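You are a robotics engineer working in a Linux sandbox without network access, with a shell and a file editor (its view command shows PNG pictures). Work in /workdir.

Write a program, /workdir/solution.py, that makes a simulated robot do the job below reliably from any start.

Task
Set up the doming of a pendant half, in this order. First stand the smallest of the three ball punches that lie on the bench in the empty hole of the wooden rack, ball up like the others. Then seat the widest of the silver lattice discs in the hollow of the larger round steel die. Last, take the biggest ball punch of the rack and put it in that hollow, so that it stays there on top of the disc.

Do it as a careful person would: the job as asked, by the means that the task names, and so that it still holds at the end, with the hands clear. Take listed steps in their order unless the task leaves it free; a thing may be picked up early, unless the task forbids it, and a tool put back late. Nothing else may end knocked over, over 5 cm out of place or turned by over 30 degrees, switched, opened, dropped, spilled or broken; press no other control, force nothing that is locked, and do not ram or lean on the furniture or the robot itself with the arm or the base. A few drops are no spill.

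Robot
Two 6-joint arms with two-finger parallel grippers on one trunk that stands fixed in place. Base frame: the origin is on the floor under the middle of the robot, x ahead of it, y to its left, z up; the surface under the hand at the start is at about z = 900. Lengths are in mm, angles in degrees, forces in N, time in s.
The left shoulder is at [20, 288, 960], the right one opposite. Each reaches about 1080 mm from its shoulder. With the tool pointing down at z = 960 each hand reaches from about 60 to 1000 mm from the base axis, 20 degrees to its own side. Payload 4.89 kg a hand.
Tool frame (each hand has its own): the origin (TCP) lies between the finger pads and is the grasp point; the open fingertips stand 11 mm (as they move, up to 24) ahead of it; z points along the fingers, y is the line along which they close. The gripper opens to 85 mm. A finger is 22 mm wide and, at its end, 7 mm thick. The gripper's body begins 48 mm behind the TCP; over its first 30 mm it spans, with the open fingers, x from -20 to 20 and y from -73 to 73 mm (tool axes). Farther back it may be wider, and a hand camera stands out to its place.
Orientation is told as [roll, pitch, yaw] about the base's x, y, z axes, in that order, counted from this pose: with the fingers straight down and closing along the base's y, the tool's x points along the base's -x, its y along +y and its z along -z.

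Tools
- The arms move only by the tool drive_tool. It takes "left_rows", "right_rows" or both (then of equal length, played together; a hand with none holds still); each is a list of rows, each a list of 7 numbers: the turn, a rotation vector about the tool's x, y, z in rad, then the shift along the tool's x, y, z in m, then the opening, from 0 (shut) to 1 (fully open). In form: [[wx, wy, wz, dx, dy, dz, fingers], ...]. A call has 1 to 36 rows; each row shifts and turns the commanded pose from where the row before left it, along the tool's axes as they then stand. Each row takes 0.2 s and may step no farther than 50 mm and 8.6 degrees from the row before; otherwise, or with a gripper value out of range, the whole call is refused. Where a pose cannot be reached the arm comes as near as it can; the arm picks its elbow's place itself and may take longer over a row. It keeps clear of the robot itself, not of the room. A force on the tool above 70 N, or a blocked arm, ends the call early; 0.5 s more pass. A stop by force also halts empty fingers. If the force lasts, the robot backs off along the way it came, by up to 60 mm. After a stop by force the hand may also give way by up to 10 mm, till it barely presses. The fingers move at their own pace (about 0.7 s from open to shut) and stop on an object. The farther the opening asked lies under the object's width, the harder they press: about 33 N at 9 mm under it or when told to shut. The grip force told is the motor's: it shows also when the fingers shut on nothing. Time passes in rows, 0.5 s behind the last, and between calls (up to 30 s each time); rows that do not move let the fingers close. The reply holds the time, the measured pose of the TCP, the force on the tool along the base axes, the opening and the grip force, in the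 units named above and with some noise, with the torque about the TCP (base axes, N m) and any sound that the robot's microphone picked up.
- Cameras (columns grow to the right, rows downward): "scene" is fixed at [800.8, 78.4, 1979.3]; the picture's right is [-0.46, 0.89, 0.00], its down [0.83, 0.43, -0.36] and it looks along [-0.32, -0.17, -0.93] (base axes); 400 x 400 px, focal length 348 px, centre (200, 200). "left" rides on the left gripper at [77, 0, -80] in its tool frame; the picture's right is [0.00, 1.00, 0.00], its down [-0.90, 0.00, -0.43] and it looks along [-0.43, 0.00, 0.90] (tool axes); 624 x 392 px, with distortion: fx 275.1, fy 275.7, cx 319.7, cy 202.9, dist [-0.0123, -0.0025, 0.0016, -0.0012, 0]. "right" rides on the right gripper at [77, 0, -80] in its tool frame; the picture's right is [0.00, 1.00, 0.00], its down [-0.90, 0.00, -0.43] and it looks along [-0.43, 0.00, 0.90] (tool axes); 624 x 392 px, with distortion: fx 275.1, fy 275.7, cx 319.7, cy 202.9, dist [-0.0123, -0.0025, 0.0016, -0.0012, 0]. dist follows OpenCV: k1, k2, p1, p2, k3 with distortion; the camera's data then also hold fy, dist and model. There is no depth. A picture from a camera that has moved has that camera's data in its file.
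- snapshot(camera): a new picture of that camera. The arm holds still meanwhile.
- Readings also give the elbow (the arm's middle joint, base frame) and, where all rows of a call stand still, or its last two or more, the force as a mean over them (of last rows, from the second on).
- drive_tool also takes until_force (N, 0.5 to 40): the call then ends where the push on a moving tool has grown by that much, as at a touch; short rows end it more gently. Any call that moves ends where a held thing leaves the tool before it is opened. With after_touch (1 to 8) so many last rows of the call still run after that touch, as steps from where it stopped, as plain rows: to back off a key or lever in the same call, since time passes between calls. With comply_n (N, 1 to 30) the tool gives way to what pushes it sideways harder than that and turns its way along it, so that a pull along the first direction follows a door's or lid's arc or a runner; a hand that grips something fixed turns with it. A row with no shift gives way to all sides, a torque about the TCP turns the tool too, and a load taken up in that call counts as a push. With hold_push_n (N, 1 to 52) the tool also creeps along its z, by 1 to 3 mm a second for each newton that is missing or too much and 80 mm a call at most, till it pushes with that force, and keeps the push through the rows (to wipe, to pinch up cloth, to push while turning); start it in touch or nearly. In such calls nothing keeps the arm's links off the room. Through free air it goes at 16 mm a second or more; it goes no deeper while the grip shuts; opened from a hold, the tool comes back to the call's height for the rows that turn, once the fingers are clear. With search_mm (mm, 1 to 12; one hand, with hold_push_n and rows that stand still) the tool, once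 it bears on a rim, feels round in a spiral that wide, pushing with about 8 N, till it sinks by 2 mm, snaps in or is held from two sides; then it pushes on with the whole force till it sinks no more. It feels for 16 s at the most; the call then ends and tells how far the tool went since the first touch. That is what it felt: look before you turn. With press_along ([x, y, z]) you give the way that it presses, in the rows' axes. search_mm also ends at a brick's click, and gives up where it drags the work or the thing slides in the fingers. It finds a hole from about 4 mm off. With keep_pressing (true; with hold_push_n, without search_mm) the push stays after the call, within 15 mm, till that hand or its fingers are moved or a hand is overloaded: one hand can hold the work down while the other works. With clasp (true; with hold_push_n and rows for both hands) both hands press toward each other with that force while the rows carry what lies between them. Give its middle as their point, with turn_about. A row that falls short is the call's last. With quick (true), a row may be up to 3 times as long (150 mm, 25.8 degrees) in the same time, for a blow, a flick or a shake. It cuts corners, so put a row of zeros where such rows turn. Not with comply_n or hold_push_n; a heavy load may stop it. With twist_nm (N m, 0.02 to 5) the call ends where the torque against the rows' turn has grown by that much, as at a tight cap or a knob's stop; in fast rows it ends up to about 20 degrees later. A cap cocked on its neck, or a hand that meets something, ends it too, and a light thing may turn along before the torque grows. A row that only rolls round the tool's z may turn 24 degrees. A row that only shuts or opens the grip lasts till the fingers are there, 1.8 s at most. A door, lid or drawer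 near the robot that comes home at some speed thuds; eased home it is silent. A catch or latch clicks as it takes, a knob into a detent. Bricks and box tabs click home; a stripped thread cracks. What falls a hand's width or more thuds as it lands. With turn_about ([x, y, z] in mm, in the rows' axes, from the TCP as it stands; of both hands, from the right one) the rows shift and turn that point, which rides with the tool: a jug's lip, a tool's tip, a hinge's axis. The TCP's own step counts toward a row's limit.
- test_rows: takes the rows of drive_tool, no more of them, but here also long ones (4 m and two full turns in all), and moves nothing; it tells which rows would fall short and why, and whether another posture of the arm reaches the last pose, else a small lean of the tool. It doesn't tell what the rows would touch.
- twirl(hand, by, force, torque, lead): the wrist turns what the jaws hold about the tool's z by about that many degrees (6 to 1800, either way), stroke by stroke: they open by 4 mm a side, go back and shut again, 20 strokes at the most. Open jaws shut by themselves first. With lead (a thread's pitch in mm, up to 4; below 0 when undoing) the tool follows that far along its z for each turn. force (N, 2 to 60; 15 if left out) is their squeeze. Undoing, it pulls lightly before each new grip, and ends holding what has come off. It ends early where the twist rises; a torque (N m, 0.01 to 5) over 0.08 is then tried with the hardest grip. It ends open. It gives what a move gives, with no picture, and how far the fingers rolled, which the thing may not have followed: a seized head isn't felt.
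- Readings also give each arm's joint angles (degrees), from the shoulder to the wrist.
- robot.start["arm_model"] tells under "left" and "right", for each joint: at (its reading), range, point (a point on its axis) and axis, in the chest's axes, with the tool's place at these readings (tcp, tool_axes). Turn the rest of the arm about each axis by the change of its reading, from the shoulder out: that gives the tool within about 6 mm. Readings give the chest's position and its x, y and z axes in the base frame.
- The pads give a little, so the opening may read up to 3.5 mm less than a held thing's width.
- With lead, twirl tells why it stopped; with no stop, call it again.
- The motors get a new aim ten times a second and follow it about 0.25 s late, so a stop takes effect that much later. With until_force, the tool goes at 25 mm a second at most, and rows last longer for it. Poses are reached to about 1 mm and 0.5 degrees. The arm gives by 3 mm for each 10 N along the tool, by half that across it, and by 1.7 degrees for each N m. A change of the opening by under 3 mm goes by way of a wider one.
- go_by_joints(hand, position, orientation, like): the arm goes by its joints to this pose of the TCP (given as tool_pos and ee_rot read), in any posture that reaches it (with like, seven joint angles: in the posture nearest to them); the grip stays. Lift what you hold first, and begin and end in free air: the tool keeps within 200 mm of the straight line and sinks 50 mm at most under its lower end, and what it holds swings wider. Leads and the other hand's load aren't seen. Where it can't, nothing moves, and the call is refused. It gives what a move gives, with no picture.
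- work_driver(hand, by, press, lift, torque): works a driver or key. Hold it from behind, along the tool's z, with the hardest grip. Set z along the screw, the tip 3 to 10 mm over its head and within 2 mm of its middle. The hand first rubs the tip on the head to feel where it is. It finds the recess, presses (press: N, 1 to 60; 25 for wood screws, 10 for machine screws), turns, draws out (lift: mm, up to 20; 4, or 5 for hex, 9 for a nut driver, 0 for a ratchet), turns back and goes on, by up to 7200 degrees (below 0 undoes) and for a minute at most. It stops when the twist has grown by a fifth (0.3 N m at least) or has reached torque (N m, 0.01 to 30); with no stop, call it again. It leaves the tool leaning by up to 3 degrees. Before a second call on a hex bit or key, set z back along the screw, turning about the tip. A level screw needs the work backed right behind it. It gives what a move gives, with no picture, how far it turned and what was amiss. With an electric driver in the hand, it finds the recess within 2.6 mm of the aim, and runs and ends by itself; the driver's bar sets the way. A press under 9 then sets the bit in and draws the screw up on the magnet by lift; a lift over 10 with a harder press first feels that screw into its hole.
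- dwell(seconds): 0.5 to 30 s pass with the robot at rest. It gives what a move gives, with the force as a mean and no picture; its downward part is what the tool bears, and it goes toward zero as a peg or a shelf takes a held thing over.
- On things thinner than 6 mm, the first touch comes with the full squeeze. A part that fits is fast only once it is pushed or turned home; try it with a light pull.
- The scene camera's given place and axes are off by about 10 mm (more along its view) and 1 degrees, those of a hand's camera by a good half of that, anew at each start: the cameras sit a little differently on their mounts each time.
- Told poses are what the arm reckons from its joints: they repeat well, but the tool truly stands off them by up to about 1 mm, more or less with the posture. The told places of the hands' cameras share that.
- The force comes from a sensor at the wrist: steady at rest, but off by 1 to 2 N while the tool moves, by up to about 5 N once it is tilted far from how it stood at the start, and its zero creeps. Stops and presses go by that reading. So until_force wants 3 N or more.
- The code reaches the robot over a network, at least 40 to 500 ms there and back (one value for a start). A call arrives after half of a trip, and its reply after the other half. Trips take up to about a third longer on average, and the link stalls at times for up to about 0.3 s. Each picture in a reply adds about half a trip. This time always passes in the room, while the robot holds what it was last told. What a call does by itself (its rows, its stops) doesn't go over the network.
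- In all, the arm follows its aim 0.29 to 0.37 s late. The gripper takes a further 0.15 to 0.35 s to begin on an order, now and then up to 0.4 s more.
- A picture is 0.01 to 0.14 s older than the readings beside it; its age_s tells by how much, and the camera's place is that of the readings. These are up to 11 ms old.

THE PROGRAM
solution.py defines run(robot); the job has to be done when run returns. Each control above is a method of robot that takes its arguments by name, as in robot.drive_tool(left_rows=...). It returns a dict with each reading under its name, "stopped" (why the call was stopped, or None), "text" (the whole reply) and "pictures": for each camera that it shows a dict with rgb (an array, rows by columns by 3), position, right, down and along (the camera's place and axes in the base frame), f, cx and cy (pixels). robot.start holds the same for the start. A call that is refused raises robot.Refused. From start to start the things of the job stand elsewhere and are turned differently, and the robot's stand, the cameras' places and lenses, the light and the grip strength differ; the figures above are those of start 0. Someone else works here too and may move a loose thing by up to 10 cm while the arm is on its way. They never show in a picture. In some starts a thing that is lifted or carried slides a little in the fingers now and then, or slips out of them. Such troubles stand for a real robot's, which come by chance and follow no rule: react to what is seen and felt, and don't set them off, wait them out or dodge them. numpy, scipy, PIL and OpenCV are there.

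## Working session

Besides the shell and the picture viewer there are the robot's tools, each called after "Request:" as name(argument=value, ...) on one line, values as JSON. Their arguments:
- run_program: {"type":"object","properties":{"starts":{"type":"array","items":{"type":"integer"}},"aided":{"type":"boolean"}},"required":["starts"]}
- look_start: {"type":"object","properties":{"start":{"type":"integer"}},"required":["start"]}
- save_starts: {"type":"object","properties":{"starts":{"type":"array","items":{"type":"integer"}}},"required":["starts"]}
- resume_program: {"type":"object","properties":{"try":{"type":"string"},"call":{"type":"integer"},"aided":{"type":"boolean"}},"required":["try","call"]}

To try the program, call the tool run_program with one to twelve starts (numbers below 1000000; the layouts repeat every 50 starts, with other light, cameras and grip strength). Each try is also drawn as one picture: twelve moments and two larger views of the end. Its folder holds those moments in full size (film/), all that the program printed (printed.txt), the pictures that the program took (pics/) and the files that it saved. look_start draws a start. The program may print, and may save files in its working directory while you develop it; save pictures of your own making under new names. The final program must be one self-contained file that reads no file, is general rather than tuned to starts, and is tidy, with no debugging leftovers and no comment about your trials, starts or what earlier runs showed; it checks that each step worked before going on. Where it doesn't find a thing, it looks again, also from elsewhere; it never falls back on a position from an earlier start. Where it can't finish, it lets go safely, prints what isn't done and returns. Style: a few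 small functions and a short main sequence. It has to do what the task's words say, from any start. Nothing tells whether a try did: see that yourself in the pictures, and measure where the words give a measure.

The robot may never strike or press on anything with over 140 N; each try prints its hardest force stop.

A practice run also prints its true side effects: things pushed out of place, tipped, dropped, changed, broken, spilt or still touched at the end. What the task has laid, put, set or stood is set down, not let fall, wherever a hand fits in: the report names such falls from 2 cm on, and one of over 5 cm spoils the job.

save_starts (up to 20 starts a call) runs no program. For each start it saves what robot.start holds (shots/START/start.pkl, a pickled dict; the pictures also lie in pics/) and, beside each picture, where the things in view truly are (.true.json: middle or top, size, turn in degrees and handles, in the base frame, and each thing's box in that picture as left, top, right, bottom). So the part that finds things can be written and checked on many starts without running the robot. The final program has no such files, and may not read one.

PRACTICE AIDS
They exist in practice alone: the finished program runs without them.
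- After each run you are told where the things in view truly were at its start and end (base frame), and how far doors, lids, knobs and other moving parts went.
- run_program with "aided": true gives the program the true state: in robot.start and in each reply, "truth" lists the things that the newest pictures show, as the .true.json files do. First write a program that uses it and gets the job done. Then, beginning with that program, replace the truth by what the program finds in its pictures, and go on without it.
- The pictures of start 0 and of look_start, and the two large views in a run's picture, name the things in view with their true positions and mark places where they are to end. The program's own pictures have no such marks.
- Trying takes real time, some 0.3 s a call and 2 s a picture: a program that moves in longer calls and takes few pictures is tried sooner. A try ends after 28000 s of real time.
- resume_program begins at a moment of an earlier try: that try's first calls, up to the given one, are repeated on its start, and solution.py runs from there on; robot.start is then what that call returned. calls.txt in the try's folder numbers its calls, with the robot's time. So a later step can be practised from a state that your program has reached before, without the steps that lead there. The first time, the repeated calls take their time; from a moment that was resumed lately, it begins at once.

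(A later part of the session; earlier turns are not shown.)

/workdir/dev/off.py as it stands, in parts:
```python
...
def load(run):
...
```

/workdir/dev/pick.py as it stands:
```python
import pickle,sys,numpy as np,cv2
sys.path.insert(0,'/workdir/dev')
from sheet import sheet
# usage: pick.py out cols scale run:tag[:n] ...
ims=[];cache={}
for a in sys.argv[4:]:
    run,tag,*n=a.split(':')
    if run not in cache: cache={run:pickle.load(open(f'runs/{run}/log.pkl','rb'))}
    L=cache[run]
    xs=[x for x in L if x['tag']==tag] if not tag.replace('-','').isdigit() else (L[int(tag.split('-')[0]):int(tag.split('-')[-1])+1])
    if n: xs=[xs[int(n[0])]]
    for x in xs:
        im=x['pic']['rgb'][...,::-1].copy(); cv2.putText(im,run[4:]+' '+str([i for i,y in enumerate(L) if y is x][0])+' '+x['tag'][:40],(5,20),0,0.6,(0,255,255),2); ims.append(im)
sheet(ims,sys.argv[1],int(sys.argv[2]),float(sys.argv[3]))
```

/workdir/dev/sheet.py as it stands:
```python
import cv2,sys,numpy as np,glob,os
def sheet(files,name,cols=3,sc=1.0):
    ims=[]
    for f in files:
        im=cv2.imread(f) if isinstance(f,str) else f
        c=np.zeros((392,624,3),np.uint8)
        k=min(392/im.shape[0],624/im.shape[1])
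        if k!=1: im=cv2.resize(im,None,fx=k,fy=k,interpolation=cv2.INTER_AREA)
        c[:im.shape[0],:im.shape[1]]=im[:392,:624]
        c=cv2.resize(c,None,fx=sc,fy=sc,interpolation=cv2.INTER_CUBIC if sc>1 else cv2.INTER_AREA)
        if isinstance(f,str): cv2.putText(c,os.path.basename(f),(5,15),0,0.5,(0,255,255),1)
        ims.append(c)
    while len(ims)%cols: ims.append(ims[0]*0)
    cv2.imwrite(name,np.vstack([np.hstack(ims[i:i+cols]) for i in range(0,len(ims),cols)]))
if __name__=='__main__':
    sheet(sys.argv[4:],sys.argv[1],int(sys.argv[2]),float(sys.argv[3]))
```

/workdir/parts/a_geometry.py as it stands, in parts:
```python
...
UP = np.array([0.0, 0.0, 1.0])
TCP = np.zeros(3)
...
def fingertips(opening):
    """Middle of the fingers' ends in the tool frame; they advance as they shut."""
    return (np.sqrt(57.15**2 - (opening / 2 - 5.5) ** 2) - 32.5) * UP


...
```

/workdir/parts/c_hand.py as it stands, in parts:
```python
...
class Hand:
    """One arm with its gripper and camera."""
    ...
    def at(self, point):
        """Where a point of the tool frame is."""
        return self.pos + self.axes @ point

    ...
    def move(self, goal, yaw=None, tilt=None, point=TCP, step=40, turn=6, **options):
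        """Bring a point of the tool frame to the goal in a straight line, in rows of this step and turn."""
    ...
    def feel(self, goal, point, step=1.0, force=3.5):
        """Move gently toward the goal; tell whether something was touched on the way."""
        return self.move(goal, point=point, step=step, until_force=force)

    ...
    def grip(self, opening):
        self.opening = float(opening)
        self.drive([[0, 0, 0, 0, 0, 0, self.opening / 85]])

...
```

```bash
cd /workdir && for s in 5 6; do cat runs/013_start$s/dbg.txt; echo; done; grep -v "calibrate\|<inspect\|<park" runs/013_start6/trace.txt | cut -c1-230
```

```text
DBG seated 1.0 0.21 4.6
DBG ball [ 0.9  0.1 -1.6]
DBG rests 0.52
The doming is set up.

DBG seated 1.0 0.218 1.6
DBG ball [1.4 0.1 2.6]
DBG rests 0.52
The doming is set up.

57 t89.8 left grip<pick_punch<stand_small_punch<achieve n1  pos [544.0, 131.7, 1042.1] rot [0.0, 8.9, 0.0] F [0.7, 0.5, -0.3] w 33.5 g 0.1 
58 t93.8 left move<fly<pick_punch<stand_small_punch n16  pos [481.1, 114.9, 1050.8] rot [-0.3, 36.1, 89.0] F [-2.0, 0.2, 0.2] w 33.5 g 0.1 
59 t95.2 left move<fly<pick_punch<stand_small_punch n3  pos [480.3, 114.9, 987.7] rot [0.4, 36.1, 89.3] F [-2.1, 0.6, 0.6] w 33.5 g 0.2 
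62 t99.7 left move<feel<pick_punch<stand_small_punch n11 {'until_force': 3.5} pos [480.7, 115.5, 936.0] rot [0.3, 36.0, 89.8] F [-2.3, 0.1, 0.7] w 33.5 g 0.1 
63 t101.3 left move<feel<pick_punch<stand_small_punch n4 {'until_force': 3.5} pos [482.1, 116.2, 928.5] rot [-0.4, 35.6, 89.4] F [-2.4, 0.7, 0.9] w 33.5 g 0.0 
64 t102.9 left grip<take<pick_punch<stand_small_punch n1  pos [482.2, 116.3, 928.6] rot [-0.4, 35.6, 89.3] F [-2.8, 0.8, 0.4] w 14.0 g 24.5 
79 t124.5 left move<rise<fly<stand_small_punch n2  pos [673.8, 268.5, 1095.7] rot [0.0, 9.2, 0.3] F [0.2, 0.2, -2.0] w 13.7 g 23.6 
80 t127.4 left move<fly<stand_small_punch<achieve n10  pos [593.8, 268.0, 1095.2] rot [0.1, -50.8, -0.2] F [-4.6, -0.2, -0.4] w 13.7 g 23.3 
81 t128.8 left move<fly<stand_small_punch<achieve n3  pos [593.2, 267.9, 1018.5] rot [0.2, -50.2, 0.2] F [-4.6, -0.4, 0.1] w 13.7 g 23.7 
82 t130.8 left move<feel<stand_small_punch<achieve n6 {'until_force': 3.5} pos [593.9, 267.4, 1008.1] rot [-0.7, -50.5, 0.4] F [-4.8, -0.7, 0.5] w 13.7 g 23.7 
83 t138.3 left move<stand_small_punch<achieve n35 {'until_force': 4} pos [593.2, 266.9, 972.0] rot [0.4, -50.5, -0.1] F [-4.6, -0.2, 1.4] w 13.7 g 23.8 stopped in row 34 (left hand): the force on the tool changed by as much as was
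84 t139.7 left grip<release<stand_small_punch<achieve n1  pos [593.2, 266.9, 972.0] rot [0.4, -50.5, -0.1] F [-4.9, -0.5, 1.5] w 32.0 g 0.1 
85 t141.9 left move<release<stand_small_punch<achieve n7  pos [546.6, 266.0, 1010.1] rot [0.4, -50.5, -0.6] F [-4.6, -0.2, 1.4] w 32.0 g 0.2 
114 t178.8 right grip<pick_disc<seat_disc<achieve n1  pos [543.2, -126.5, 1048.1] rot [-0.1, -17.8, -0.1] F [-1.5, -0.6, 1.3] w 49.9 g 0.0 
115 t180.2 right move<fly<pick_disc<seat_disc n3  pos [542.1, -126.6, 1049.1] rot [-0.1, -5.1, -0.1] F [-0.8, -0.5, 0.5] w 50.3 g 0.0 
116 t181.5 right move<fly<pick_disc<seat_disc n3  pos [542.4, -127.4, 974.7] rot [-0.1, -5.1, -0.1] F [0.0, -0.4, 0.3] w 49.9 g 0.1 
119 t185.8 right move<feel<pick_disc<seat_disc n10 {'until_force': 3.5} pos [542.1, -127.2, 927.5] rot [-0.1, -5.1, -0.1] F [-0.6, 0.1, 0.4] w 49.9 g 0.2 
120 t189.0 right move<feel<pick_disc<seat_disc n19 {'until_force': 3} pos [541.5, -126.9, 921.7] rot [-0.1, -5.2, -0.1] F [-0.5, -0.3, 1.0] w 50.3 g 0.1 stopped in row 13 (right hand): the force on the tool changed by as much as w
121 t190.0 right move<pick_disc<seat_disc<achieve n1  pos [541.4, -127.2, 923.0] rot [0.4, -5.3, -0.1] F [-0.5, -0.1, 0.1] w 50.3 g 0.2 
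122 t192.2 right grip<take<pick_disc<seat_disc n1  pos [541.4, -127.3, 923.5] rot [0.4, -5.3, -0.1] F [-0.2, 0.2, 0.4] w 41.0 g 23.4 
130 t202.6 right move<fly<seat_disc<achieve n3  pos [673.0, -257.5, 1049.7] rot [-0.3, -5.1, 0.0] F [-0.1, -0.7, 0.2] w 40.6 g 23.0 
131 t203.6 right move<fly<seat_disc<achieve n1  pos [673.3, -256.1, 1032.5] rot [0.4, -4.7, 0.0] F [-0.5, -0.3, 0.0] w 40.6 g 22.6 
134 t207.3 right move<feel<seat_disc<achieve n7 {'until_force': 3.5} pos [673.3, -256.7, 1004.2] rot [-0.2, -4.5, 0.0] F [-0.6, -0.5, 0.5] w 40.6 g 22.9 
135 t212.0 right move<feel<seat_disc<achieve n36 {'until_force': 3} pos [672.4, -256.7, 991.3] rot [-0.2, -4.6, 0.0] F [-0.4, -0.2, 1.4] w 40.6 g 22.8 stopped in row 20 (right hand): the force on the tool changed by as much as was
136 t213.8 right grip<release<seat_disc<achieve n1  pos [672.5, -256.4, 991.5] rot [-0.1, -4.6, 0.0] F [-0.4, 1.8, 0.6] w 44.1 g 0.0 
137 t215.8 right move<release<seat_disc<achieve n6  pos [668.3, -256.9, 1040.5] rot [-0.2, -4.6, 0.0] F [-0.3, -0.1, -0.6] w 44.5 g 0.0 
151 t235.3 left grip<lay_out_big_punch<achieve n1  pos [674.8, 320.3, 1129.7] rot [0.0, 9.1, -0.3] F [0.5, -0.1, -0.6] w 49.9 g 0.1 
152 t237.5 left move<fly<lay_out_big_punch<achieve n7  pos [666.2, 214.6, 1051.3] rot [-0.2, 49.8, 0.2] F [2.5, 2.1, -3.1] w 49.9 g 0.1 
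153 t238.6 left move<fly<lay_out_big_punch<achieve n1  pos [665.0, 213.9, 1032.5] rot [-0.1, 50.5, -0.2] F [3.0, 2.0, -3.5] w 49.9 g 0.0 
156 t243.3 left move<feel<lay_out_big_punch<achieve n12 {'until_force': 5} pos [618.6, 216.1, 994.4] rot [-0.1, 50.4, -0.2] F [2.9, 1.9, -3.3] w 49.9 g 0.0 
157 t245.1 left grip<take<lay_out_big_punch<achieve n1  pos [618.7, 216.2, 994.4] rot [-0.1, 50.4, -0.2] F [2.7, 1.9, -3.6] w 31.6 g 23.9 
158 t247.7 left move<feel<lay_out_big_punch<achieve n9 {'until_force': 10} pos [619.2, 216.0, 1037.0] rot [-0.1, 50.4, -0.2] F [2.8, 1.5, -6.0] w 31.6 g 23.7 
163 t259.1 left move<fly<put_down<lay_out_big_punch n17  pos [400.9, 56.5, 1114.7] rot [0.3, -34.0, -89.8] F [-2.2, 0.3, -2.2] w 31.6 g 24.1 
164 t261.0 left move<fly<put_down<lay_out_big_punch n5  pos [399.0, 56.4, 966.8] rot [0.4, -33.9, -90.4] F [-2.3, 0.5, -2.0] w 31.6 g 23.9 
165 t264.0 left move<feel<put_down<lay_out_big_punch n11 {'until_force': 3.5} pos [400.1, 58.1, 934.3] rot [-0.4, -34.1, -89.9] F [-2.5, 0.2, -1.7] w 31.6 g 24.0 
166 t266.8 left move<feel<put_down<lay_out_big_punch n19 {'until_force': 3.5} pos [400.4, 57.3, 926.1] rot [-0.3, -34.2, -90.0] F [-2.7, -0.4, 0.0] w 31.6 g 23.9 stopped in row 11 (left hand): the force on the tool changed by as m
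167 t268.2 left grip<release<put_down<lay_out_big_punch n1  pos [400.4, 57.3, 926.1] rot [-0.3, -34.2, -90.0] F [-1.9, -0.2, 0.0] w 49.5 g 0.2 
168 t270.2 left move<release<put_down<lay_out_big_punch n6  pos [399.8, 84.9, 967.7] rot [0.4, -34.0, -90.3] F [-2.2, 0.1, -0.3] w 49.5 g 0.0 
183 t295.1 right grip<pick_punch<rest_big_punch<achieve n1  pos [463.4, 49.8, 1043.9] rot [-0.1, 9.3, 0.0] F [0.5, -0.2, -0.6] w 40.2 g 0.1 
184 t299.1 right move<fly<pick_punch<rest_big_punch n16  pos [400.4, -4.5, 1049.8] rot [-0.1, 0.4, -90.9] F [-0.3, 0.3, 0.5] w 40.6 g 0.1 
185 t300.5 right move<fly<pick_punch<rest_big_punch n3  pos [399.7, -5.3, 984.9] rot [0.3, -0.2, -90.8] F [-0.6, -0.4, 0.5] w 40.2 g 0.0 
188 t305.0 right move<feel<pick_punch<rest_big_punch n11 {'until_force': 3.5} pos [399.7, -5.2, 933.8] rot [-0.2, -0.1, -90.8] F [-0.2, 0.2, 0.2] w 40.2 g 0.2 
189 t306.8 right move<feel<pick_punch<rest_big_punch n5 {'until_force': 3.5} pos [400.0, -5.7, 925.6] rot [-0.2, -0.1, -90.8] F [0.4, 0.5, -0.3] w 40.2 g 0.1 
190 t308.1 right grip<take<pick_punch<rest_big_punch n1  pos [399.8, -6.0, 924.7] rot [-0.2, 0.0, -90.8] F [-0.7, 0.6, 0.2] w 15.6 g 23.6 
198 t325.7 right move<fly<rest_big_punch<achieve n18  pos [697.4, -277.8, 1094.9] rot [-0.3, -42.0, -44.7] F [-1.8, 1.0, -2.8] w 15.6 g 23.7 
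199 t327.0 right move<fly<rest_big_punch<achieve n2  pos [696.2, -277.9, 1063.9] rot [-0.3, -41.9, -44.8] F [-2.7, 0.7, -2.5] w 15.6 g 23.5 
200 t330.1 right move<feel<rest_big_punch<achieve n12 {'until_force': 3.5} pos [697.4, -276.9, 1018.5] rot [0.3, -41.7, -45.2] F [-2.3, 1.1, -3.0] w 15.6 g 24.0 
201 t333.5 right move<feel<rest_big_punch<achieve n25 {'until_force': 3} pos [698.4, -278.0, 1011.3] rot [0.3, -41.7, -45.2] F [-1.9, 0.8, -2.4] w 15.6 g 23.6 stopped in row 13 (right hand): the force on the tool changed by as muc
202 t339.1 right move<rest_big_punch<achieve n36 {'until_force': 3} pos [703.3, -282.5, 1004.1] rot [0.0, -30.9, -45.4] F [-1.9, 0.6, -2.4] w 15.6 g 23.6 stopped in row 24 (right hand): the force on the tool changed by as much as 
203 t340.8 right grip<release<rest_big_punch<achieve n1  pos [703.4, -282.5, 1004.3] rot [-0.3, -30.5, -45.3] F [-2.1, 1.2, 0.0] w 35.9 g 0.1 
204 t342.8 right move<release<rest_big_punch<achieve n6  pos [685.6, -264.2, 1046.8] rot [-0.3, -30.6, -45.3] F [-1.8, 1.0, -0.6] w 35.9 g 0.1 
```

View /workdir/runs/013_start6/film.png

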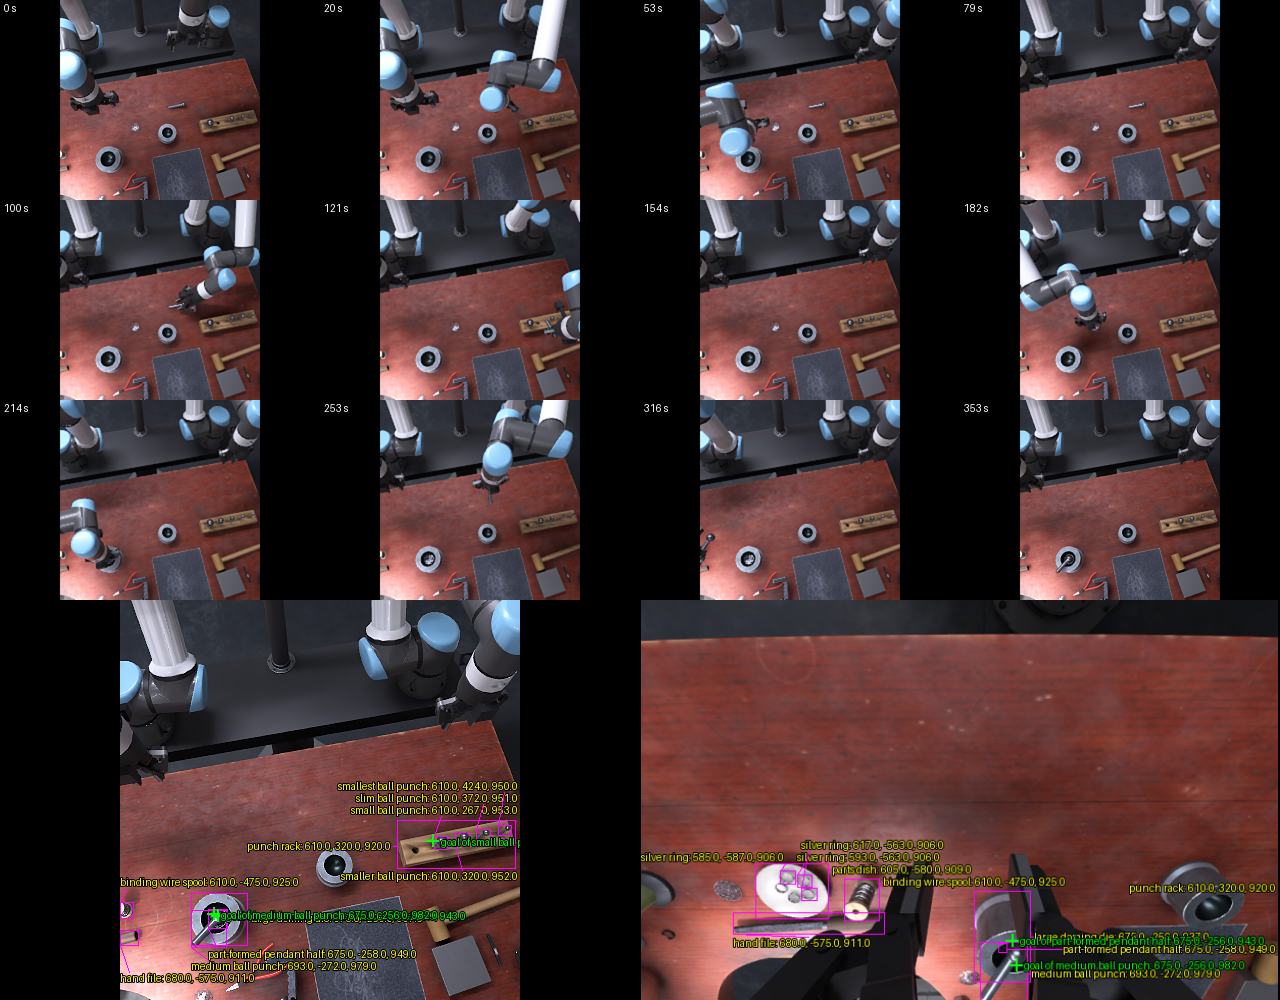

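```bash
cd /workdir && grep "seat_disc\|pick_disc" runs/013_start5/trace.txt | cut -c1-230; python - <<'E'
import pickle,numpy as np
for run in ('013_start5','013_start6'):
  L=pickle.load(open(f'runs/{run}/log.pkl','rb'))
  for i,x in enumerate(L):
    if i<30: continue
    s=x['side']; r=x['r']; t=x['truth'].get('part-formed pendant half',{})
    if s=='right': print(i,x['call'],x['tag'][:35].ljust(35),r[s+'_tool_pos'],r[s+'_ee_rot'],{k:v for k,v in t.items() if k in('centre','tilt','yaw')})
E
python dev/pick.py pics/a.png 3 0.9 013_start5:31-36 013_start5:45-47 013_start5:49-49 013_start6:46-47
```

```text
114 t185.4 right grip<pick_disc<seat_disc<achieve n1  pos [571.5, -179.6, 1048.3] rot [-0.3, -17.7, 0.0] F [0.5, 0.2, -0.2] w 50.2 g 0.0 
115 t186.9 right move<fly<pick_disc<seat_disc n3  pos [570.6, -179.6, 1049.6] rot [-0.1, -5.3, 0.0] F [-0.5, -0.4, 0.0] w 50.5 g 0.1 
116 t188.3 right move<fly<pick_disc<seat_disc n3  pos [571.5, -179.7, 975.1] rot [0.3, -5.0, 0.0] F [-0.2, 0.7, 0.2] w 50.2 g 0.1 
119 t192.8 right move<feel<pick_disc<seat_disc n10 {'until_force': 3.5} pos [570.8, -179.5, 928.2] rot [0.2, -5.0, 0.0] F [-0.4, -0.2, -0.1] w 50.5 g 0.0 
120 t196.1 right move<feel<pick_disc<seat_disc n19 {'until_force': 3} pos [570.0, -179.4, 922.0] rot [-0.3, -5.0, 0.0] F [-0.1, 0.1, 0.6] w 50.5 g 0.1 stopped in row 13 (right hand): the force on the tool changed by as much as was
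121 t197.2 right move<pick_disc<seat_disc<achieve n1  pos [570.0, -179.5, 923.1] rot [0.2, -5.0, 0.0] F [-0.3, 0.1, -0.1] w 50.5 g 0.1 
122 t199.3 right grip<take<pick_disc<seat_disc n1  pos [570.0, -179.6, 923.4] rot [0.1, -5.0, 0.0] F [-0.5, 0.3, -0.1] w 40.7 g 40.3 
130 t212.7 right move<fly<seat_disc<achieve n8  pos [797.1, -199.2, 1049.8] rot [0.0, -5.2, 0.0] F [-0.2, 0.1, -0.1] w 40.7 g 40.2 
131 t213.7 right move<fly<seat_disc<achieve n1  pos [797.4, -200.8, 1032.2] rot [0.0, -5.2, 0.0] F [-0.2, 0.2, 0.1] w 40.7 g 39.9 
134 t217.6 right move<feel<seat_disc<achieve n7 {'until_force': 3.5} pos [796.1, -200.8, 1005.0] rot [0.0, -5.2, 0.0] F [-0.1, -0.1, 0.2] w 40.7 g 40.5 
135 t222.5 right move<feel<seat_disc<achieve n36 {'until_force': 3} pos [796.2, -201.1, 991.1] rot [0.0, -5.2, 0.0] F [0.3, 0.6, 0.8] w 40.7 g 40.0 stopped in row 21 (right hand): the force on the tool changed by as much as was as
136 t224.0 right grip<release<seat_disc<achieve n1  pos [796.3, -200.7, 991.1] rot [0.1, -5.2, 0.0] F [0.1, 2.1, 0.5] w 43.7 g 0.2 
137 t226.0 right move<release<seat_disc<achieve n6  pos [791.1, -200.8, 1041.2] rot [0.0, -5.2, 0.0] F [-0.2, 0.2, -0.6] w 43.7 g 0.1 
30 113 look<inspect<find_disc              [571.5, -179.5, 1048.3] [-0.3, -17.7, 0.0] {'centre': [573.0, -180.0, 902.0], 'yaw': 45.0, 'tilt': 0}
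31 118 look<confirm<pick_disc              [571.4, -179.7, 975.3] [0.2, -5.0, 0.0] {'centre': [573.0, -180.0, 902.0], 'yaw': 45.0, 'tilt': 0}
32 126 look<inspect<sightings              [819.4, -200.4, 1155.5] [0.0, -1.1, 0.0] {'centre': [821.0, -200.0, 1134.0], 'yaw': 45.0, 'tilt': 4}
33 129 look<inspect<close_look             [836.6, -237.2, 1107.6] [-0.4, 4.1, -44.9] {'centre': [836.0, -237.0, 1086.0], 'yaw': 1.0, 'tilt': 9}
34 133 look<confirm<seat_disc              [797.3, -200.5, 1032.2] [0.0, -5.2, 0.0] {'centre': [800.0, -200.0, 1011.0], 'yaw': 45.0, 'tilt': 1}
35 140 look<inspect<sightings              [819.5, -199.5, 1155.6] [-0.3, -1.0, 0.0] {'centre': [799.0, -205.0, 949.0], 'yaw': 44.0, 'tilt': 12}
36 143 look<inspect<close_look             [836.3, -237.3, 1107.4] [0.1, 4.2, -45.2] {'centre': [799.0, -205.0, 949.0], 'yaw': 44.0, 'tilt': 12}
43 179 look<inspect<sightings              [462.7, 50.7, 1148.6] [0.1, 9.1, 0.0] {'centre': [799.0, -205.0, 949.0], 'yaw': 44.0, 'tilt': 12}
44 182 look<inspect<close_look             [464.4, 50.3, 1044.9] [0.1, 9.2, 0.0] {'centre': [799.0, -205.0, 949.0], 'yaw': 44.0, 'tilt': 12}
45 187 look<confirm<pick_punch             [400.6, -4.8, 986.4] [-0.3, -0.1, -90.1] {'centre': [799.0, -205.0, 949.0], 'yaw': 44.0, 'tilt': 12}
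46 194 look<inspect<sightings              [723.1, -311.3, 1128.9] [0.3, -0.8, -45.0] {'centre': [799.0, -205.0, 949.0], 'yaw': 44.0, 'tilt': 12}
47 197 look<inspect<close_look             [882.6, -237.4, 1097.9] [-0.1, -5.9, 44.8] {'centre': [799.0, -205.0, 949.0], 'yaw': 44.0, 'tilt': 12}
48 207 look<inspect<sightings              [819.6, -201.5, 1155.3] [0.2, -1.3, 0.0] {'centre': [799.0, -205.0, 949.0], 'yaw': 44.0, 'tilt': 13}
49 210 look<inspect<close_look             [836.6, -236.6, 1107.9] [-0.2, 3.8, -44.8] {'centre': [799.0, -205.0, 949.0], 'yaw': 44.0, 'tilt': 13}
30 113 look<inspect<find_disc              [543.2, -126.5, 1048.1] [-0.1, -17.8, -0.1] {'centre': [544.0, -127.0, 902.0], 'yaw': -71.0, 'tilt': 0}
31 118 look<confirm<pick_disc              [542.5, -127.4, 975.1] [-0.1, -5.2, -0.1] {'centre': [544.0, -127.0, 902.0], 'yaw': -71.0, 'tilt': 0}
32 126 look<inspect<sightings              [738.9, -256.0, 1147.6] [0.1, 9.0, 0.0] {'centre': [736.0, -256.0, 1127.0], 'yaw': -72.0, 'tilt': 14}
33 129 look<inspect<close_look             [739.1, -256.1, 1102.8] [0.1, 9.0, 0.0] {'centre': [736.0, -256.0, 1082.0], 'yaw': -78.0, 'tilt': 14}
34 133 look<confirm<seat_disc              [673.4, -256.4, 1032.4] [0.3, -4.7, -0.1] {'centre': [675.0, -256.0, 1012.0], 'yaw': -78.0, 'tilt': 4}
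35 140 look<inspect<sightings              [738.6, -256.6, 1149.5] [0.2, 8.9, 0.3] {'centre': [675.0, -258.0, 949.0], 'yaw': -80.0, 'tilt': 4}
36 143 look<inspect<close_look             [738.1, -256.4, 1102.1] [0.2, 9.0, -0.2] {'centre': [675.0, -258.0, 949.0], 'yaw': -80.0, 'tilt': 4}
43 179 look<inspect<sightings              [463.9, 50.0, 1148.3] [-0.2, 8.9, 0.0] {'centre': [675.0, -258.0, 949.0], 'yaw': -80.0, 'tilt': 4}
44 182 look<inspect<close_look             [463.4, 49.8, 1043.9] [-0.1, 9.3, 0.0] {'centre': [675.0, -258.0, 949.0], 'yaw': -80.0, 'tilt': 4}
45 187 look<confirm<pick_punch             [399.8, -5.2, 985.2] [0.3, -0.2, -90.8] {'centre': [675.0, -258.0, 949.0], 'yaw': -80.0, 'tilt': 4}
46 194 look<inspect<sightings              [626.7, -395.4, 1119.7] [0.1, 9.1, -44.9] {'centre': [675.0, -258.0, 949.0], 'yaw': -80.0, 'tilt': 4}
47 197 look<inspect<close_look             [780.7, -272.6, 1085.7] [-0.1, 8.8, 45.1] {'centre': [675.0, -258.0, 949.0], 'yaw': -80.0, 'tilt': 4}
48 207 look<inspect<sightings              [738.1, -256.5, 1149.5] [0.2, 8.7, 0.3] {'centre': [675.0, -258.0, 949.0], 'yaw': -81.0, 'tilt': 4}
49 210 look<inspect<close_look             [739.3, -256.5, 1101.7] [-0.2, 9.0, -0.2] {'centre': [675.0, -258.0, 949.0], 'yaw': -81.0, 'tilt': 4}
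```

View /workdir/pics/a.png

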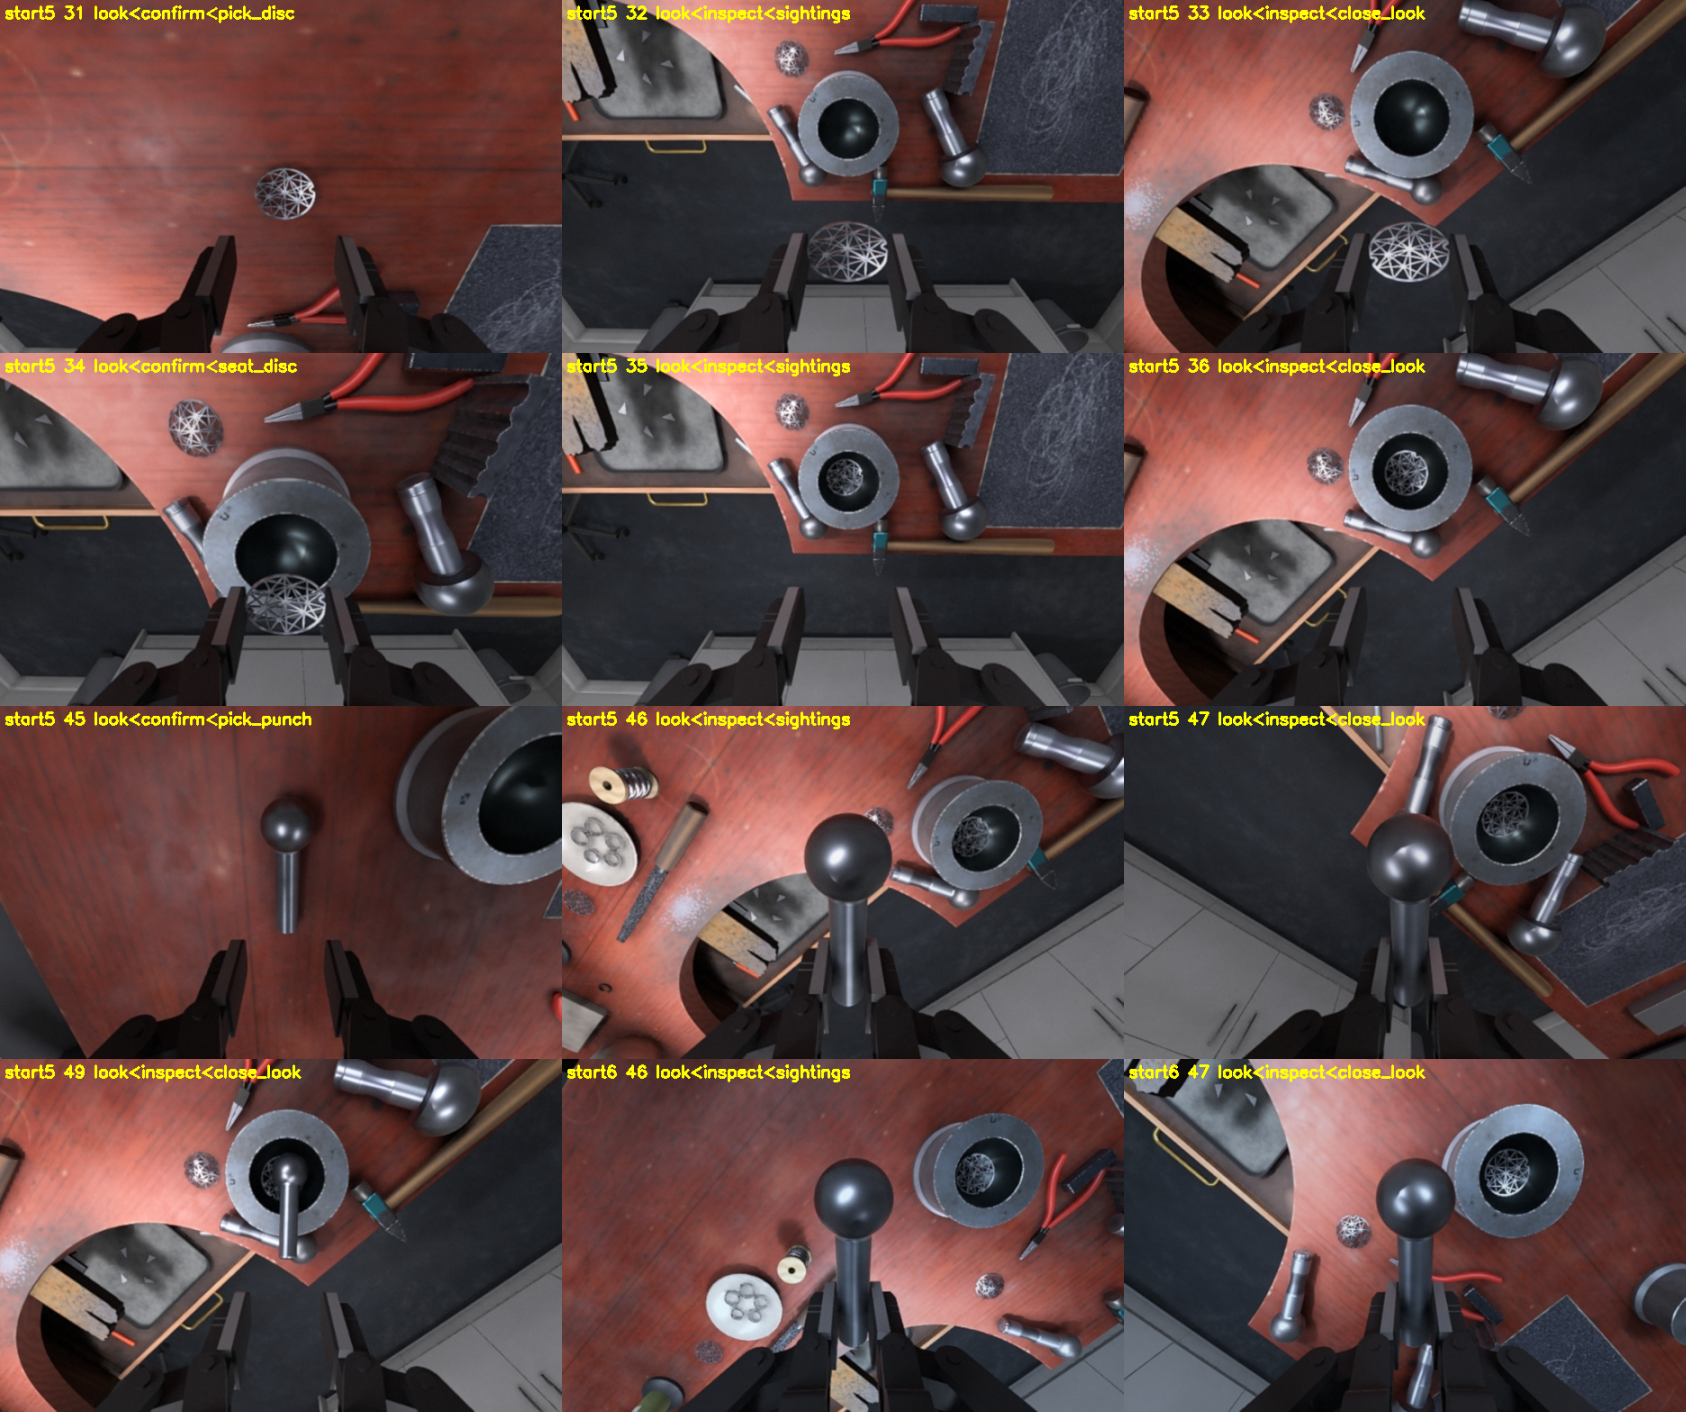

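```bash
cd /workdir && grep -n -i -B2 -A22 "disc" parts/aided.py | sed -n 1,110p; python - <<'E'
import pickle,glob
for run in sorted(glob.glob('runs/009_*')+glob.glob('runs/010_*')):
    L=pickle.load(open(run+'/log.pkl','rb')); T={}
    for x in L: T.update(x['truth'])
    d=T['part-formed pendant half']; print(run,d['centre'],d['tilt'],T['large doming die']['centre'])
E
```

```text
109-    for k in range(3):
110-        p0=c(D); A.move(p0+200*UP,0,0)
111:        A.inspect(p0,200,0,-25,'disc'); A.inspect(p0,200,0,15,'disc')
112-        away=c(DIE)-p0; yaw=0
113-        if np.linalg.norm(away)<190: yaw=float(np.clip(bearing(away),-100,100))
114-        if np.linalg.norm(c(D)-p0)>2: print('MOVED',p0,c(D)); continue
115-        end=p0+3*heading(yaw); end[2]=900.8+11*np.sin(np.radians(12)); pt=fingertip(41)*UP
116:        A.move(end+120*UP,yaw,12,pt); A.move(end+35*UP,yaw,12,pt); A.look('disc pre')
117-        if np.linalg.norm(c(D)-p0)<2: break
118-        print('MOVED at pre',p0,c(D)); A.move(A.pos+100*UP)
119:    A.move(end+8*UP,yaw,12,pt); A.move(end,yaw,12,pt,step=2,until_force=4); A.grip(33); rel(A,D,'disc grasp')
120-    dt=A.local(np.r_[p0[:2],900])
121:    A.move(A.pos+110*UP,step=20); rel(A,D,'disc lifted')
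122-    top=c(DIE)+37*UP
123:    A.move(top+35*UP,0,12,dt); rel(A,D,'disc over')
124-    if np.linalg.norm(c(DIE)+37*UP-top)>2: print('MOVED die',top,c(DIE)); top=c(DIE)+37*UP; A.move(top+35*UP,0,12,dt)
125-    if A.width>36:
126:        A.move(top+3*UP,0,12,dt,step=10); A.move(top-30*UP,0,12,dt,step=0.8,until_force=3); rel(A,D,'disc low'); print('disc bottom',(A.at(dt)-top).round(1))
127:        A.grip(43); rel(A,D,'disc out'); A.move(A.pos+40*UP,step=10); 
128:    A.inspect(top,190,0,5,'disc done'); print(robot.truth[D]); A.move([400,-320,1150],0,0)
129-    # step 3
130-    L.grip(50)
131-    b=c(B)+31*UP; pt=(fingertip(32)-12)*UP
132-    L.inspect(b,200,0,-25,'ball'); L.move(b+60*UP,0,-50,pt); L.move(b,0,-50,pt+40*UP); L.look('ball pre')
133-    if np.linalg.norm(c(B)+31*UP-b)>2: print('MOVED',b,c(B)); b=c(B)+31*UP
134-    L.move(b,0,-50,pt,step=5,until_force=5); L.grip(0); rel(L,B,'ball grasp')
135-    L.move(b+45*UP,0,-50,pt,step=5,until_force=10); rel(L,B,'ball up')
136-    Q=np.array([c('punch rack')[0]-190,60,916.])
137-    L.move(Q+[0,0,115],0,-50,pt); L.move(Q+[0,0,60],0,34,pt,turn=4); rel(L,B,'ball level')
138-    L.move(Q+10*UP,0,34,pt,step=10,until_force=4); L.move(Q-4*UP,0,34,pt,step=1,until_force=4); rel(L,B,'ball laid')
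139-    L.grip(50); L.move(L.pos+60*UP,step=15); rel(L,B,'ball let go'); L.move([400,320,1150],0,0)
140-    A.grip(36); A.inspect([430,60,900],330,0,-10,'survey')
141-    for k in range(3):
142-        track(A,B,[(200,0,-25)],'big')
143-        m=robot.truth[B]; print(m); p0=c(B)
144-        yaw=0; t=heading(yaw)*np.cos(np.radians(6))-UP*np.sin(np.radians(6))
145-        ball=p0-31*t; ball[2]=916
146-        end=ball+55*t; end[2]=902; pt=fingertip(16)*UP
147-        A.move(end+100*UP,yaw,0,pt); A.move(end+35*UP,yaw,0,pt); A.look('big pre')
148-        if np.linalg.norm(c(B)-p0)<2: break
149-        print('MOVED at pre',p0,c(B))
150-    A.move(end+8*UP,yaw,0,pt); A.move(end,yaw,0,pt,step=2,until_force=4); A.grip(0); rel(A,B,'big grasp')
runs/009_start1 [799.0, -251.0, 949.0] 2 [800.0, -250.0, 937.0]
runs/009_start2 [850.0, -299.0, 949.0] 1 [850.0, -300.0, 937.0]
runs/009_start3 [850.0, -299.0, 949.0] 1 [850.0, -300.0, 937.0]
runs/009_start4 [901.0, -251.0, 949.0] 3 [900.0, -250.0, 937.0]
runs/010_start13 [593.0, -346.0, 949.0] 1 [593.0, -345.0, 937.0]
runs/010_start15 [851.0, -200.0, 949.0] 1 [850.0, -200.0, 937.0]
runs/010_start25 [480.0, -39.0, 902.0] 0 [609.0, -258.0, 937.0]
runs/010_start34 [629.0, -395.0, 902.0] 0 [617.0, -275.0, 937.0]
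runs/010_start35 [526.0, -300.0, 902.0] 0 [635.0, -306.0, 937.0]
runs/010_start38 [683.0, -450.0, 902.0] 0 [850.0, -300.0, 937.0]
runs/010_start42 [648.0, -264.0, 949.0] 2 [647.0, -265.0, 937.0]
runs/010_start44 [643.0, -306.0, 902.0] 0 [685.0, -194.0, 937.0]
runs/010_start5 [576.0, -184.0, 902.0] 0 [800.0, -200.0, 937.0]
runs/010_start6 [542.0, -70.0, 902.0] 0 [675.0, -256.0, 937.0]
runs/010_start7 [850.0, -250.0, 949.0] 1 [850.0, -250.0, 937.0]
runs/010_start9 [475.0, -122.0, 902.0] 0 [800.0, -250.0, 937.0]
```

```bash
cd /workdir && cat > parts/probe.py <<'E'

def run(robot):
    h = Hand(robot, "right"); h.opening = 32.
    def say(tag):
        r = robot.dwell(seconds=0.5); print(tag, r['right_tool_pos'], r['right_force'], r['right_width'])
    say('start')
    base = h.pos.copy()
    for dy in (0, 1, 2):
        h.move(base + [0, dy, 0]); h.feel(h.pos - 30 * UP, TCP, step=0.8, force=3); say(f'touch {dy}'); h.move(np.r_[h.pos[:2], base[2]])
    for dx in (1.5, 3):
        h.move(base + [dx, 1, 0]); h.feel(h.pos - 30 * UP, TCP, step=0.8, force=3); say(f'touch x{dx}'); h.move(np.r_[h.pos[:2], base[2]])
    h.move(base); h.feel(h.pos - 30 * UP, TCP, step=0.8, force=3); h.move(h.pos + 3 * UP); say('backed')
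    h.grip(43); say('open'); h.move(h.pos + 40 * UP)
    t = {t['name']: t for t in robot.snapshot(camera='right')['truth']}['part-formed pendant half']; print(t['centre'], t['tilt'])
E
cat parts/a_geometry.py parts/b_vision.py parts/c_hand.py parts/probe.py > solution.py; sed -i 's/^        self.model = .*$/        pass/' solution.py
```

```text
(no output)
```

Request:
resume_program(try="013_start5", call=134, aided=true)

```text
start 5: the program ran to its end; ended at 273 s after 29 calls; force stops 0; side effects: none; picture: runs/014_start5/film.png
truly, at the start (base frame, mm): small ball punch middle [380.0, 150.0, 910.0], turned -90.0 degrees; second rack hole top [510.0, 318.0, 908.0], turned -90.0 degrees; part-formed pendant half middle [573.0, -180.0, 902.0], turned 45.0 degrees; large doming die hollow top [800.0, -200.0, 943.0], turned -90.0 degrees; medium ball punch middle [510.0, 266.0, 955.0], turned -90.0 degrees; large doming die middle [800.0, -200.0, 937.0], turned -90.0 degrees; smaller ball punch middle [510.0, 370.0, 952.0], turned -90.0 degrees; medium doming die middle [510.0, 70.0, 926.0], turned -90.0 degrees; slim ball punch middle [510.0, 422.0, 951.0], turned -90.0 degrees; punch rack middle [510.0, 370.0, 920.0], turned -90.0 degrees; rawhide mallet middle [664.0, 380.0, 914.0], turned -82.0 degrees; smallest ball punch middle [510.0, 474.0, 950.0], turned -90.0 degrees; abrasive sheet middle [742.0, 93.0, 900.0], its own corners [[602.0, 208.0, 900.0], [602.0, -22.0, 901.0], [882.0, -22.0, 901.0], [882.0, 208.0, 900.0]], 100% lying open; steel bench block middle [775.0, 300.0, 910.0], turned -84.0 degrees; fineness stamp middle [760.0, 389.0, 903.0], turned -84.0 degrees; kitchen scale tare button middle [783.0, 448.0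, 919.0], slid to -0.0 (shut 0.0, open 2.0)
truly, at the end (base frame, mm): small ball punch middle [511.0, 318.0, 953.0], turned 179.0 degrees; second rack hole top [510.0, 318.0, 908.0], turned -90.0 degrees; part-formed pendant half middle [799.0, -206.0, 950.0], turned 42.0 degrees; large doming die hollow top [800.0, -200.0, 943.0], turned -90.0 degrees; medium ball punch middle [510.0, 266.0, 955.0], turned -90.0 degrees; large doming die middle [800.0, -200.0, 937.0], turned -90.0 degrees; large ball punch middle [839.0, -267.0, 916.0], turned -41.0 degrees; finished pendant half middle [732.0, -269.0, 904.0], turned -80.0 degrees; chain-nose pliers middle [714.0, -146.0, 905.0], turned -76.0 degrees; chain-nose pliers handle middle [686.0, -145.0, 904.0], turned to 0.0 degrees (shut 0.0, open 28.0); swage block middle [732.0, -71.0, 926.0], turned 173.0 degrees; largest ball punch middle [823.0, -68.0, 925.0], turned -27.0 degrees; bench hammer middle [909.0, -33.0, 910.0], turned -90.0 degrees; blued steel bar middle [686.0, -91.0, 907.0], turned 89.0 degrees; smaller ball punch middle [510.0, 370.0, 952.0], turned -90.0 degrees; slim ball punch middle [510.0, 422.0, 951.0], turned -90.0 degrees
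truly, parts that move: kitchen scale tare button slides from 0 (shut) to 2 (open) mm: -0 at the start, -0 to -0 on the way, -0 at the end; chain-nose pliers handle turns from 0 (shut) to 28 (open) degrees: 0 at the start, 0 to 0 on the way, 0 at the end
start [796.0, -201.0, 1004.9] [-0.4, 0.2, 0.2] 40.7
touch 0 [796.1, -201.2, 991.4] [-0.1, 0.1, 0.6] 40.7
touch 1 [795.1, -199.9, 991.3] [-0.3, 0.2, 0.2] 40.7
touch 2 [795.4, -199.1, 991.4] [-0.6, 0.1, 0.4] 40.7
touch x1.5 [797.3, -200.3, 991.3] [-0.2, -0.2, 0.0] 40.7
touch x3 [799.0, -199.3, 991.3] [-0.1, -0.1, 0.4] 40.7
backed [795.5, -201.6, 994.6] [-0.3, 0.5, -0.2] 40.7
open [795.6, -200.9, 994.5] [0.1, 0.8, -0.3] 42.9
[799.0, -206.0, 950.0] 16
```

```bash
cd /workdir && cat > parts/probe.py <<'E'

def run(robot):
    h = Hand(robot, "right"); h.opening = 32.
    def say(tag):
        r = robot.dwell(seconds=0.5); print(tag, r['right_tool_pos'], r['right_force'], r['right_width'])
    base = h.pos.copy()
    h.move(base); h.feel(h.pos - 30 * UP, TCP, step=0.8, force=3); h.move(h.pos + 6 * UP); say('backed')
    t = {t['name']: t for t in robot.snapshot(camera='right')['truth']}['part-formed pendant half']; print(t['centre'], t['tilt'])
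    h.grip(58); say('open'); h.move(h.pos + 40 * UP)
    t = {t['name']: t for t in robot.snapshot(camera='right')['truth']}['part-formed pendant half']; print(t['centre'], t['tilt'])
E
cat parts/a_geometry.py parts/b_vision.py parts/c_hand.py parts/probe.py > solution.py; sed -i 's/^        self.model = .*$/        pass/' solution.py
```

```text
(no output)
```

Request:
resume_program(try="013_start5", call=134, aided=true)

```text
start 5: the program ran to its end; ended at 231 s after 9 calls; force stops 0; side effects: none; picture: runs/015_start5/film.png
truly, at the start (base frame, mm): small ball punch middle [380.0, 150.0, 910.0], turned -90.0 degrees; second rack hole top [510.0, 318.0, 908.0], turned -90.0 degrees; part-formed pendant half middle [573.0, -180.0, 902.0], turned 45.0 degrees; large doming die hollow top [800.0, -200.0, 943.0], turned -90.0 degrees; medium ball punch middle [510.0, 266.0, 955.0], turned -90.0 degrees; large doming die middle [800.0, -200.0, 937.0], turned -90.0 degrees; smaller ball punch middle [510.0, 370.0, 952.0], turned -90.0 degrees; medium doming die middle [510.0, 70.0, 926.0], turned -90.0 degrees; slim ball punch middle [510.0, 422.0, 951.0], turned -90.0 degrees; punch rack middle [510.0, 370.0, 920.0], turned -90.0 degrees; rawhide mallet middle [664.0, 380.0, 914.0], turned -82.0 degrees; smallest ball punch middle [510.0, 474.0, 950.0], turned -90.0 degrees; abrasive sheet middle [742.0, 93.0, 900.0], its own corners [[602.0, 208.0, 900.0], [602.0, -22.0, 901.0], [882.0, -22.0, 901.0], [882.0, 208.0, 900.0]], 100% lying open; steel bench block middle [775.0, 300.0, 910.0], turned -84.0 degrees; fineness stamp middle [760.0, 389.0, 903.0], turned -84.0 degrees; kitchen scale tare button middle [783.0, 448.0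, 919.0], slid to -0.0 (shut 0.0, open 2.0)
truly, at the end (base frame, mm): small ball punch middle [511.0, 318.0, 953.0], turned 179.0 degrees; second rack hole top [510.0, 318.0, 908.0], turned -90.0 degrees; part-formed pendant half middle [800.0, -207.0, 950.0], turned 43.0 degrees; large doming die hollow top [800.0, -200.0, 943.0], turned -90.0 degrees; medium ball punch middle [510.0, 266.0, 955.0], turned -90.0 degrees; large doming die middle [800.0, -200.0, 937.0], turned -90.0 degrees; large ball punch middle [839.0, -267.0, 916.0], turned -41.0 degrees; finished pendant half middle [732.0, -269.0, 904.0], turned -80.0 degrees; chain-nose pliers middle [714.0, -146.0, 905.0], turned -76.0 degrees; chain-nose pliers handle middle [686.0, -145.0, 904.0], turned to 0.0 degrees (shut 0.0, open 28.0); swage block middle [732.0, -71.0, 926.0], turned 173.0 degrees; largest ball punch middle [823.0, -68.0, 925.0], turned -27.0 degrees; bench hammer middle [909.0, -33.0, 910.0], turned -90.0 degrees; blued steel bar middle [686.0, -91.0, 907.0], turned 89.0 degrees; slim ball punch middle [510.0, 422.0, 951.0], turned -90.0 degrees; punch rack middle [510.0, 370.0, 920.0], turned -90.0 degrees
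truly, parts that move: kitchen scale tare button slides from 0 (shut) to 2 (open) mm: -0 at the start, -0 to -0 on the way, -0 at the end; chain-nose pliers handle turns from 0 (shut) to 28 (open) degrees: 0 at the start, 0 to 0 on the way, 0 at the end
backed [795.9, -201.3, 997.3] [-0.3, 0.3, -0.3] 40.7
[799.0, -201.0, 976.0] 1
open [795.9, -201.3, 997.3] [-0.4, -0.2, -0.3] 57.8
[800.0, -207.0, 950.0] 17
```

```bash
cd /workdir && tail -3 runs/015_start5/calls.txt; cat > parts/probe.py <<'E'

def run(robot):
    h = Hand(robot, "right")
    def say(tag):
        r = robot.dwell(seconds=0.5)
        t = {t['name']: t for t in robot.snapshot(camera='right')['truth']}['part-formed pendant half']
        print(tag, h.at(tips).round(1), r['right_force'], r['right_width'], t['centre'], t['tilt'])
    top = np.array([800, -200, 974.])
    h.grip(14); tips = fingertips(14)
    h.move(top + 10 * UP, 0, 0, tips); h.feel(top - 8 * UP, tips, step=4); say('in')
    for f in (3, 3, 6):
        h.feel(top - 35 * UP, tips, step=0.6, force=f); say(f'pressed {f}')
    h.move(top + 30 * UP, point=tips, step=10); say('out')
E
cat parts/a_geometry.py parts/b_vision.py parts/c_hand.py parts/probe.py > solution.py; sed -i 's/^        self.model = .*$/        pass/' solution.py
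```

```text
141 228.9 s dwell
142 230.2 s drive_tool
143 230.4 s snapshot
```

Request:
resume_program(try="015_start5", call=142, aided=true)

```text
start 5: the program ran to its end; ended at 255 s after 17 calls; force stops 0; side effects: none; picture: runs/016_start5/film.png
truly, at the start (base frame, mm): small ball punch middle [380.0, 150.0, 910.0], turned -90.0 degrees; second rack hole top [510.0, 318.0, 908.0], turned -90.0 degrees; part-formed pendant half middle [573.0, -180.0, 902.0], turned 45.0 degrees; large doming die hollow top [800.0, -200.0, 943.0], turned -90.0 degrees; medium ball punch middle [510.0, 266.0, 955.0], turned -90.0 degrees; large doming die middle [800.0, -200.0, 937.0], turned -90.0 degrees; smaller ball punch middle [510.0, 370.0, 952.0], turned -90.0 degrees; medium doming die middle [510.0, 70.0, 926.0], turned -90.0 degrees; slim ball punch middle [510.0, 422.0, 951.0], turned -90.0 degrees; punch rack middle [510.0, 370.0, 920.0], turned -90.0 degrees; rawhide mallet middle [664.0, 380.0, 914.0], turned -82.0 degrees; smallest ball punch middle [510.0, 474.0, 950.0], turned -90.0 degrees; abrasive sheet middle [742.0, 93.0, 900.0], its own corners [[602.0, 208.0, 900.0], [602.0, -22.0, 901.0], [882.0, -22.0, 901.0], [882.0, 208.0, 900.0]], 100% lying open; steel bench block middle [775.0, 300.0, 910.0], turned -84.0 degrees; fineness stamp middle [760.0, 389.0, 903.0], turned -84.0 degrees; kitchen scale tare button middle [783.0, 448.0, 919.0], slid to -0.0 (shut 0.0, open 2.0)
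truly, at the end (base frame, mm): small ball punch middle [511.0, 318.0, 953.0], turned 179.0 degrees; second rack hole top [510.0, 318.0, 908.0], turned -90.0 degrees; part-formed pendant half middle [800.0, -206.0, 950.0], turned 43.0 degrees; large doming die hollow top [800.0, -200.0, 943.0], turned -90.0 degrees; medium ball punch middle [510.0, 266.0, 955.0], turned -90.0 degrees; large doming die middle [800.0, -200.0, 937.0], turned -90.0 degrees; large ball punch middle [839.0, -267.0, 916.0], turned -41.0 degrees; finished pendant half middle [732.0, -269.0, 904.0], turned -80.0 degrees; chain-nose pliers middle [714.0, -146.0, 905.0], turned -76.0 degrees; chain-nose pliers handle middle [686.0, -145.0, 904.0], turned to 0.0 degrees (shut 0.0, open 28.0); bench hammer middle [909.0, -33.0, 910.0], turned -90.0 degrees; largest ball punch middle [823.0, -68.0, 925.0], turned -27.0 degrees; swage block middle [732.0, -71.0, 926.0], turned 173.0 degrees; blued steel bar middle [686.0, -91.0, 907.0], turned 89.0 degrees; slim ball punch middle [510.0, 422.0, 951.0], turned -90.0 degrees; punch rack middle [510.0, 370.0, 920.0], turned -90.0 degrees
truly, parts that move: kitchen scale tare button slides from 0 (shut) to 2 (open) mm: -0 at the start, -0 to -0 on the way, -0 at the end; chain-nose pliers handle turns from 0 (shut) to 28 (open) degrees: 0 at the start, 0 to 0 on the way, 0 at the end
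in [ 800.2 -200.7  965. ] [-0.6, 0.1, 0.2] 14.4 [800.0, -207.0, 950.0] 17
pressed 3 [ 800.  -200.6  951.9] [-0.4, 0.5, 1.0] 14.4 [800.0, -207.0, 950.0] 16
pressed 3 [ 800.  -200.6  951.7] [-0.6, 0.8, 0.6] 14.4 [800.0, -207.0, 950.0] 16
pressed 6 [ 800.1 -200.3  951.5] [-0.2, 1.1, 1.4] 14.4 [800.0, -206.0, 950.0] 16
out [ 799.8 -200.6 1003.5] [-0.7, 0.2, 0.0] 14.4 [800.0, -206.0, 950.0] 16
```

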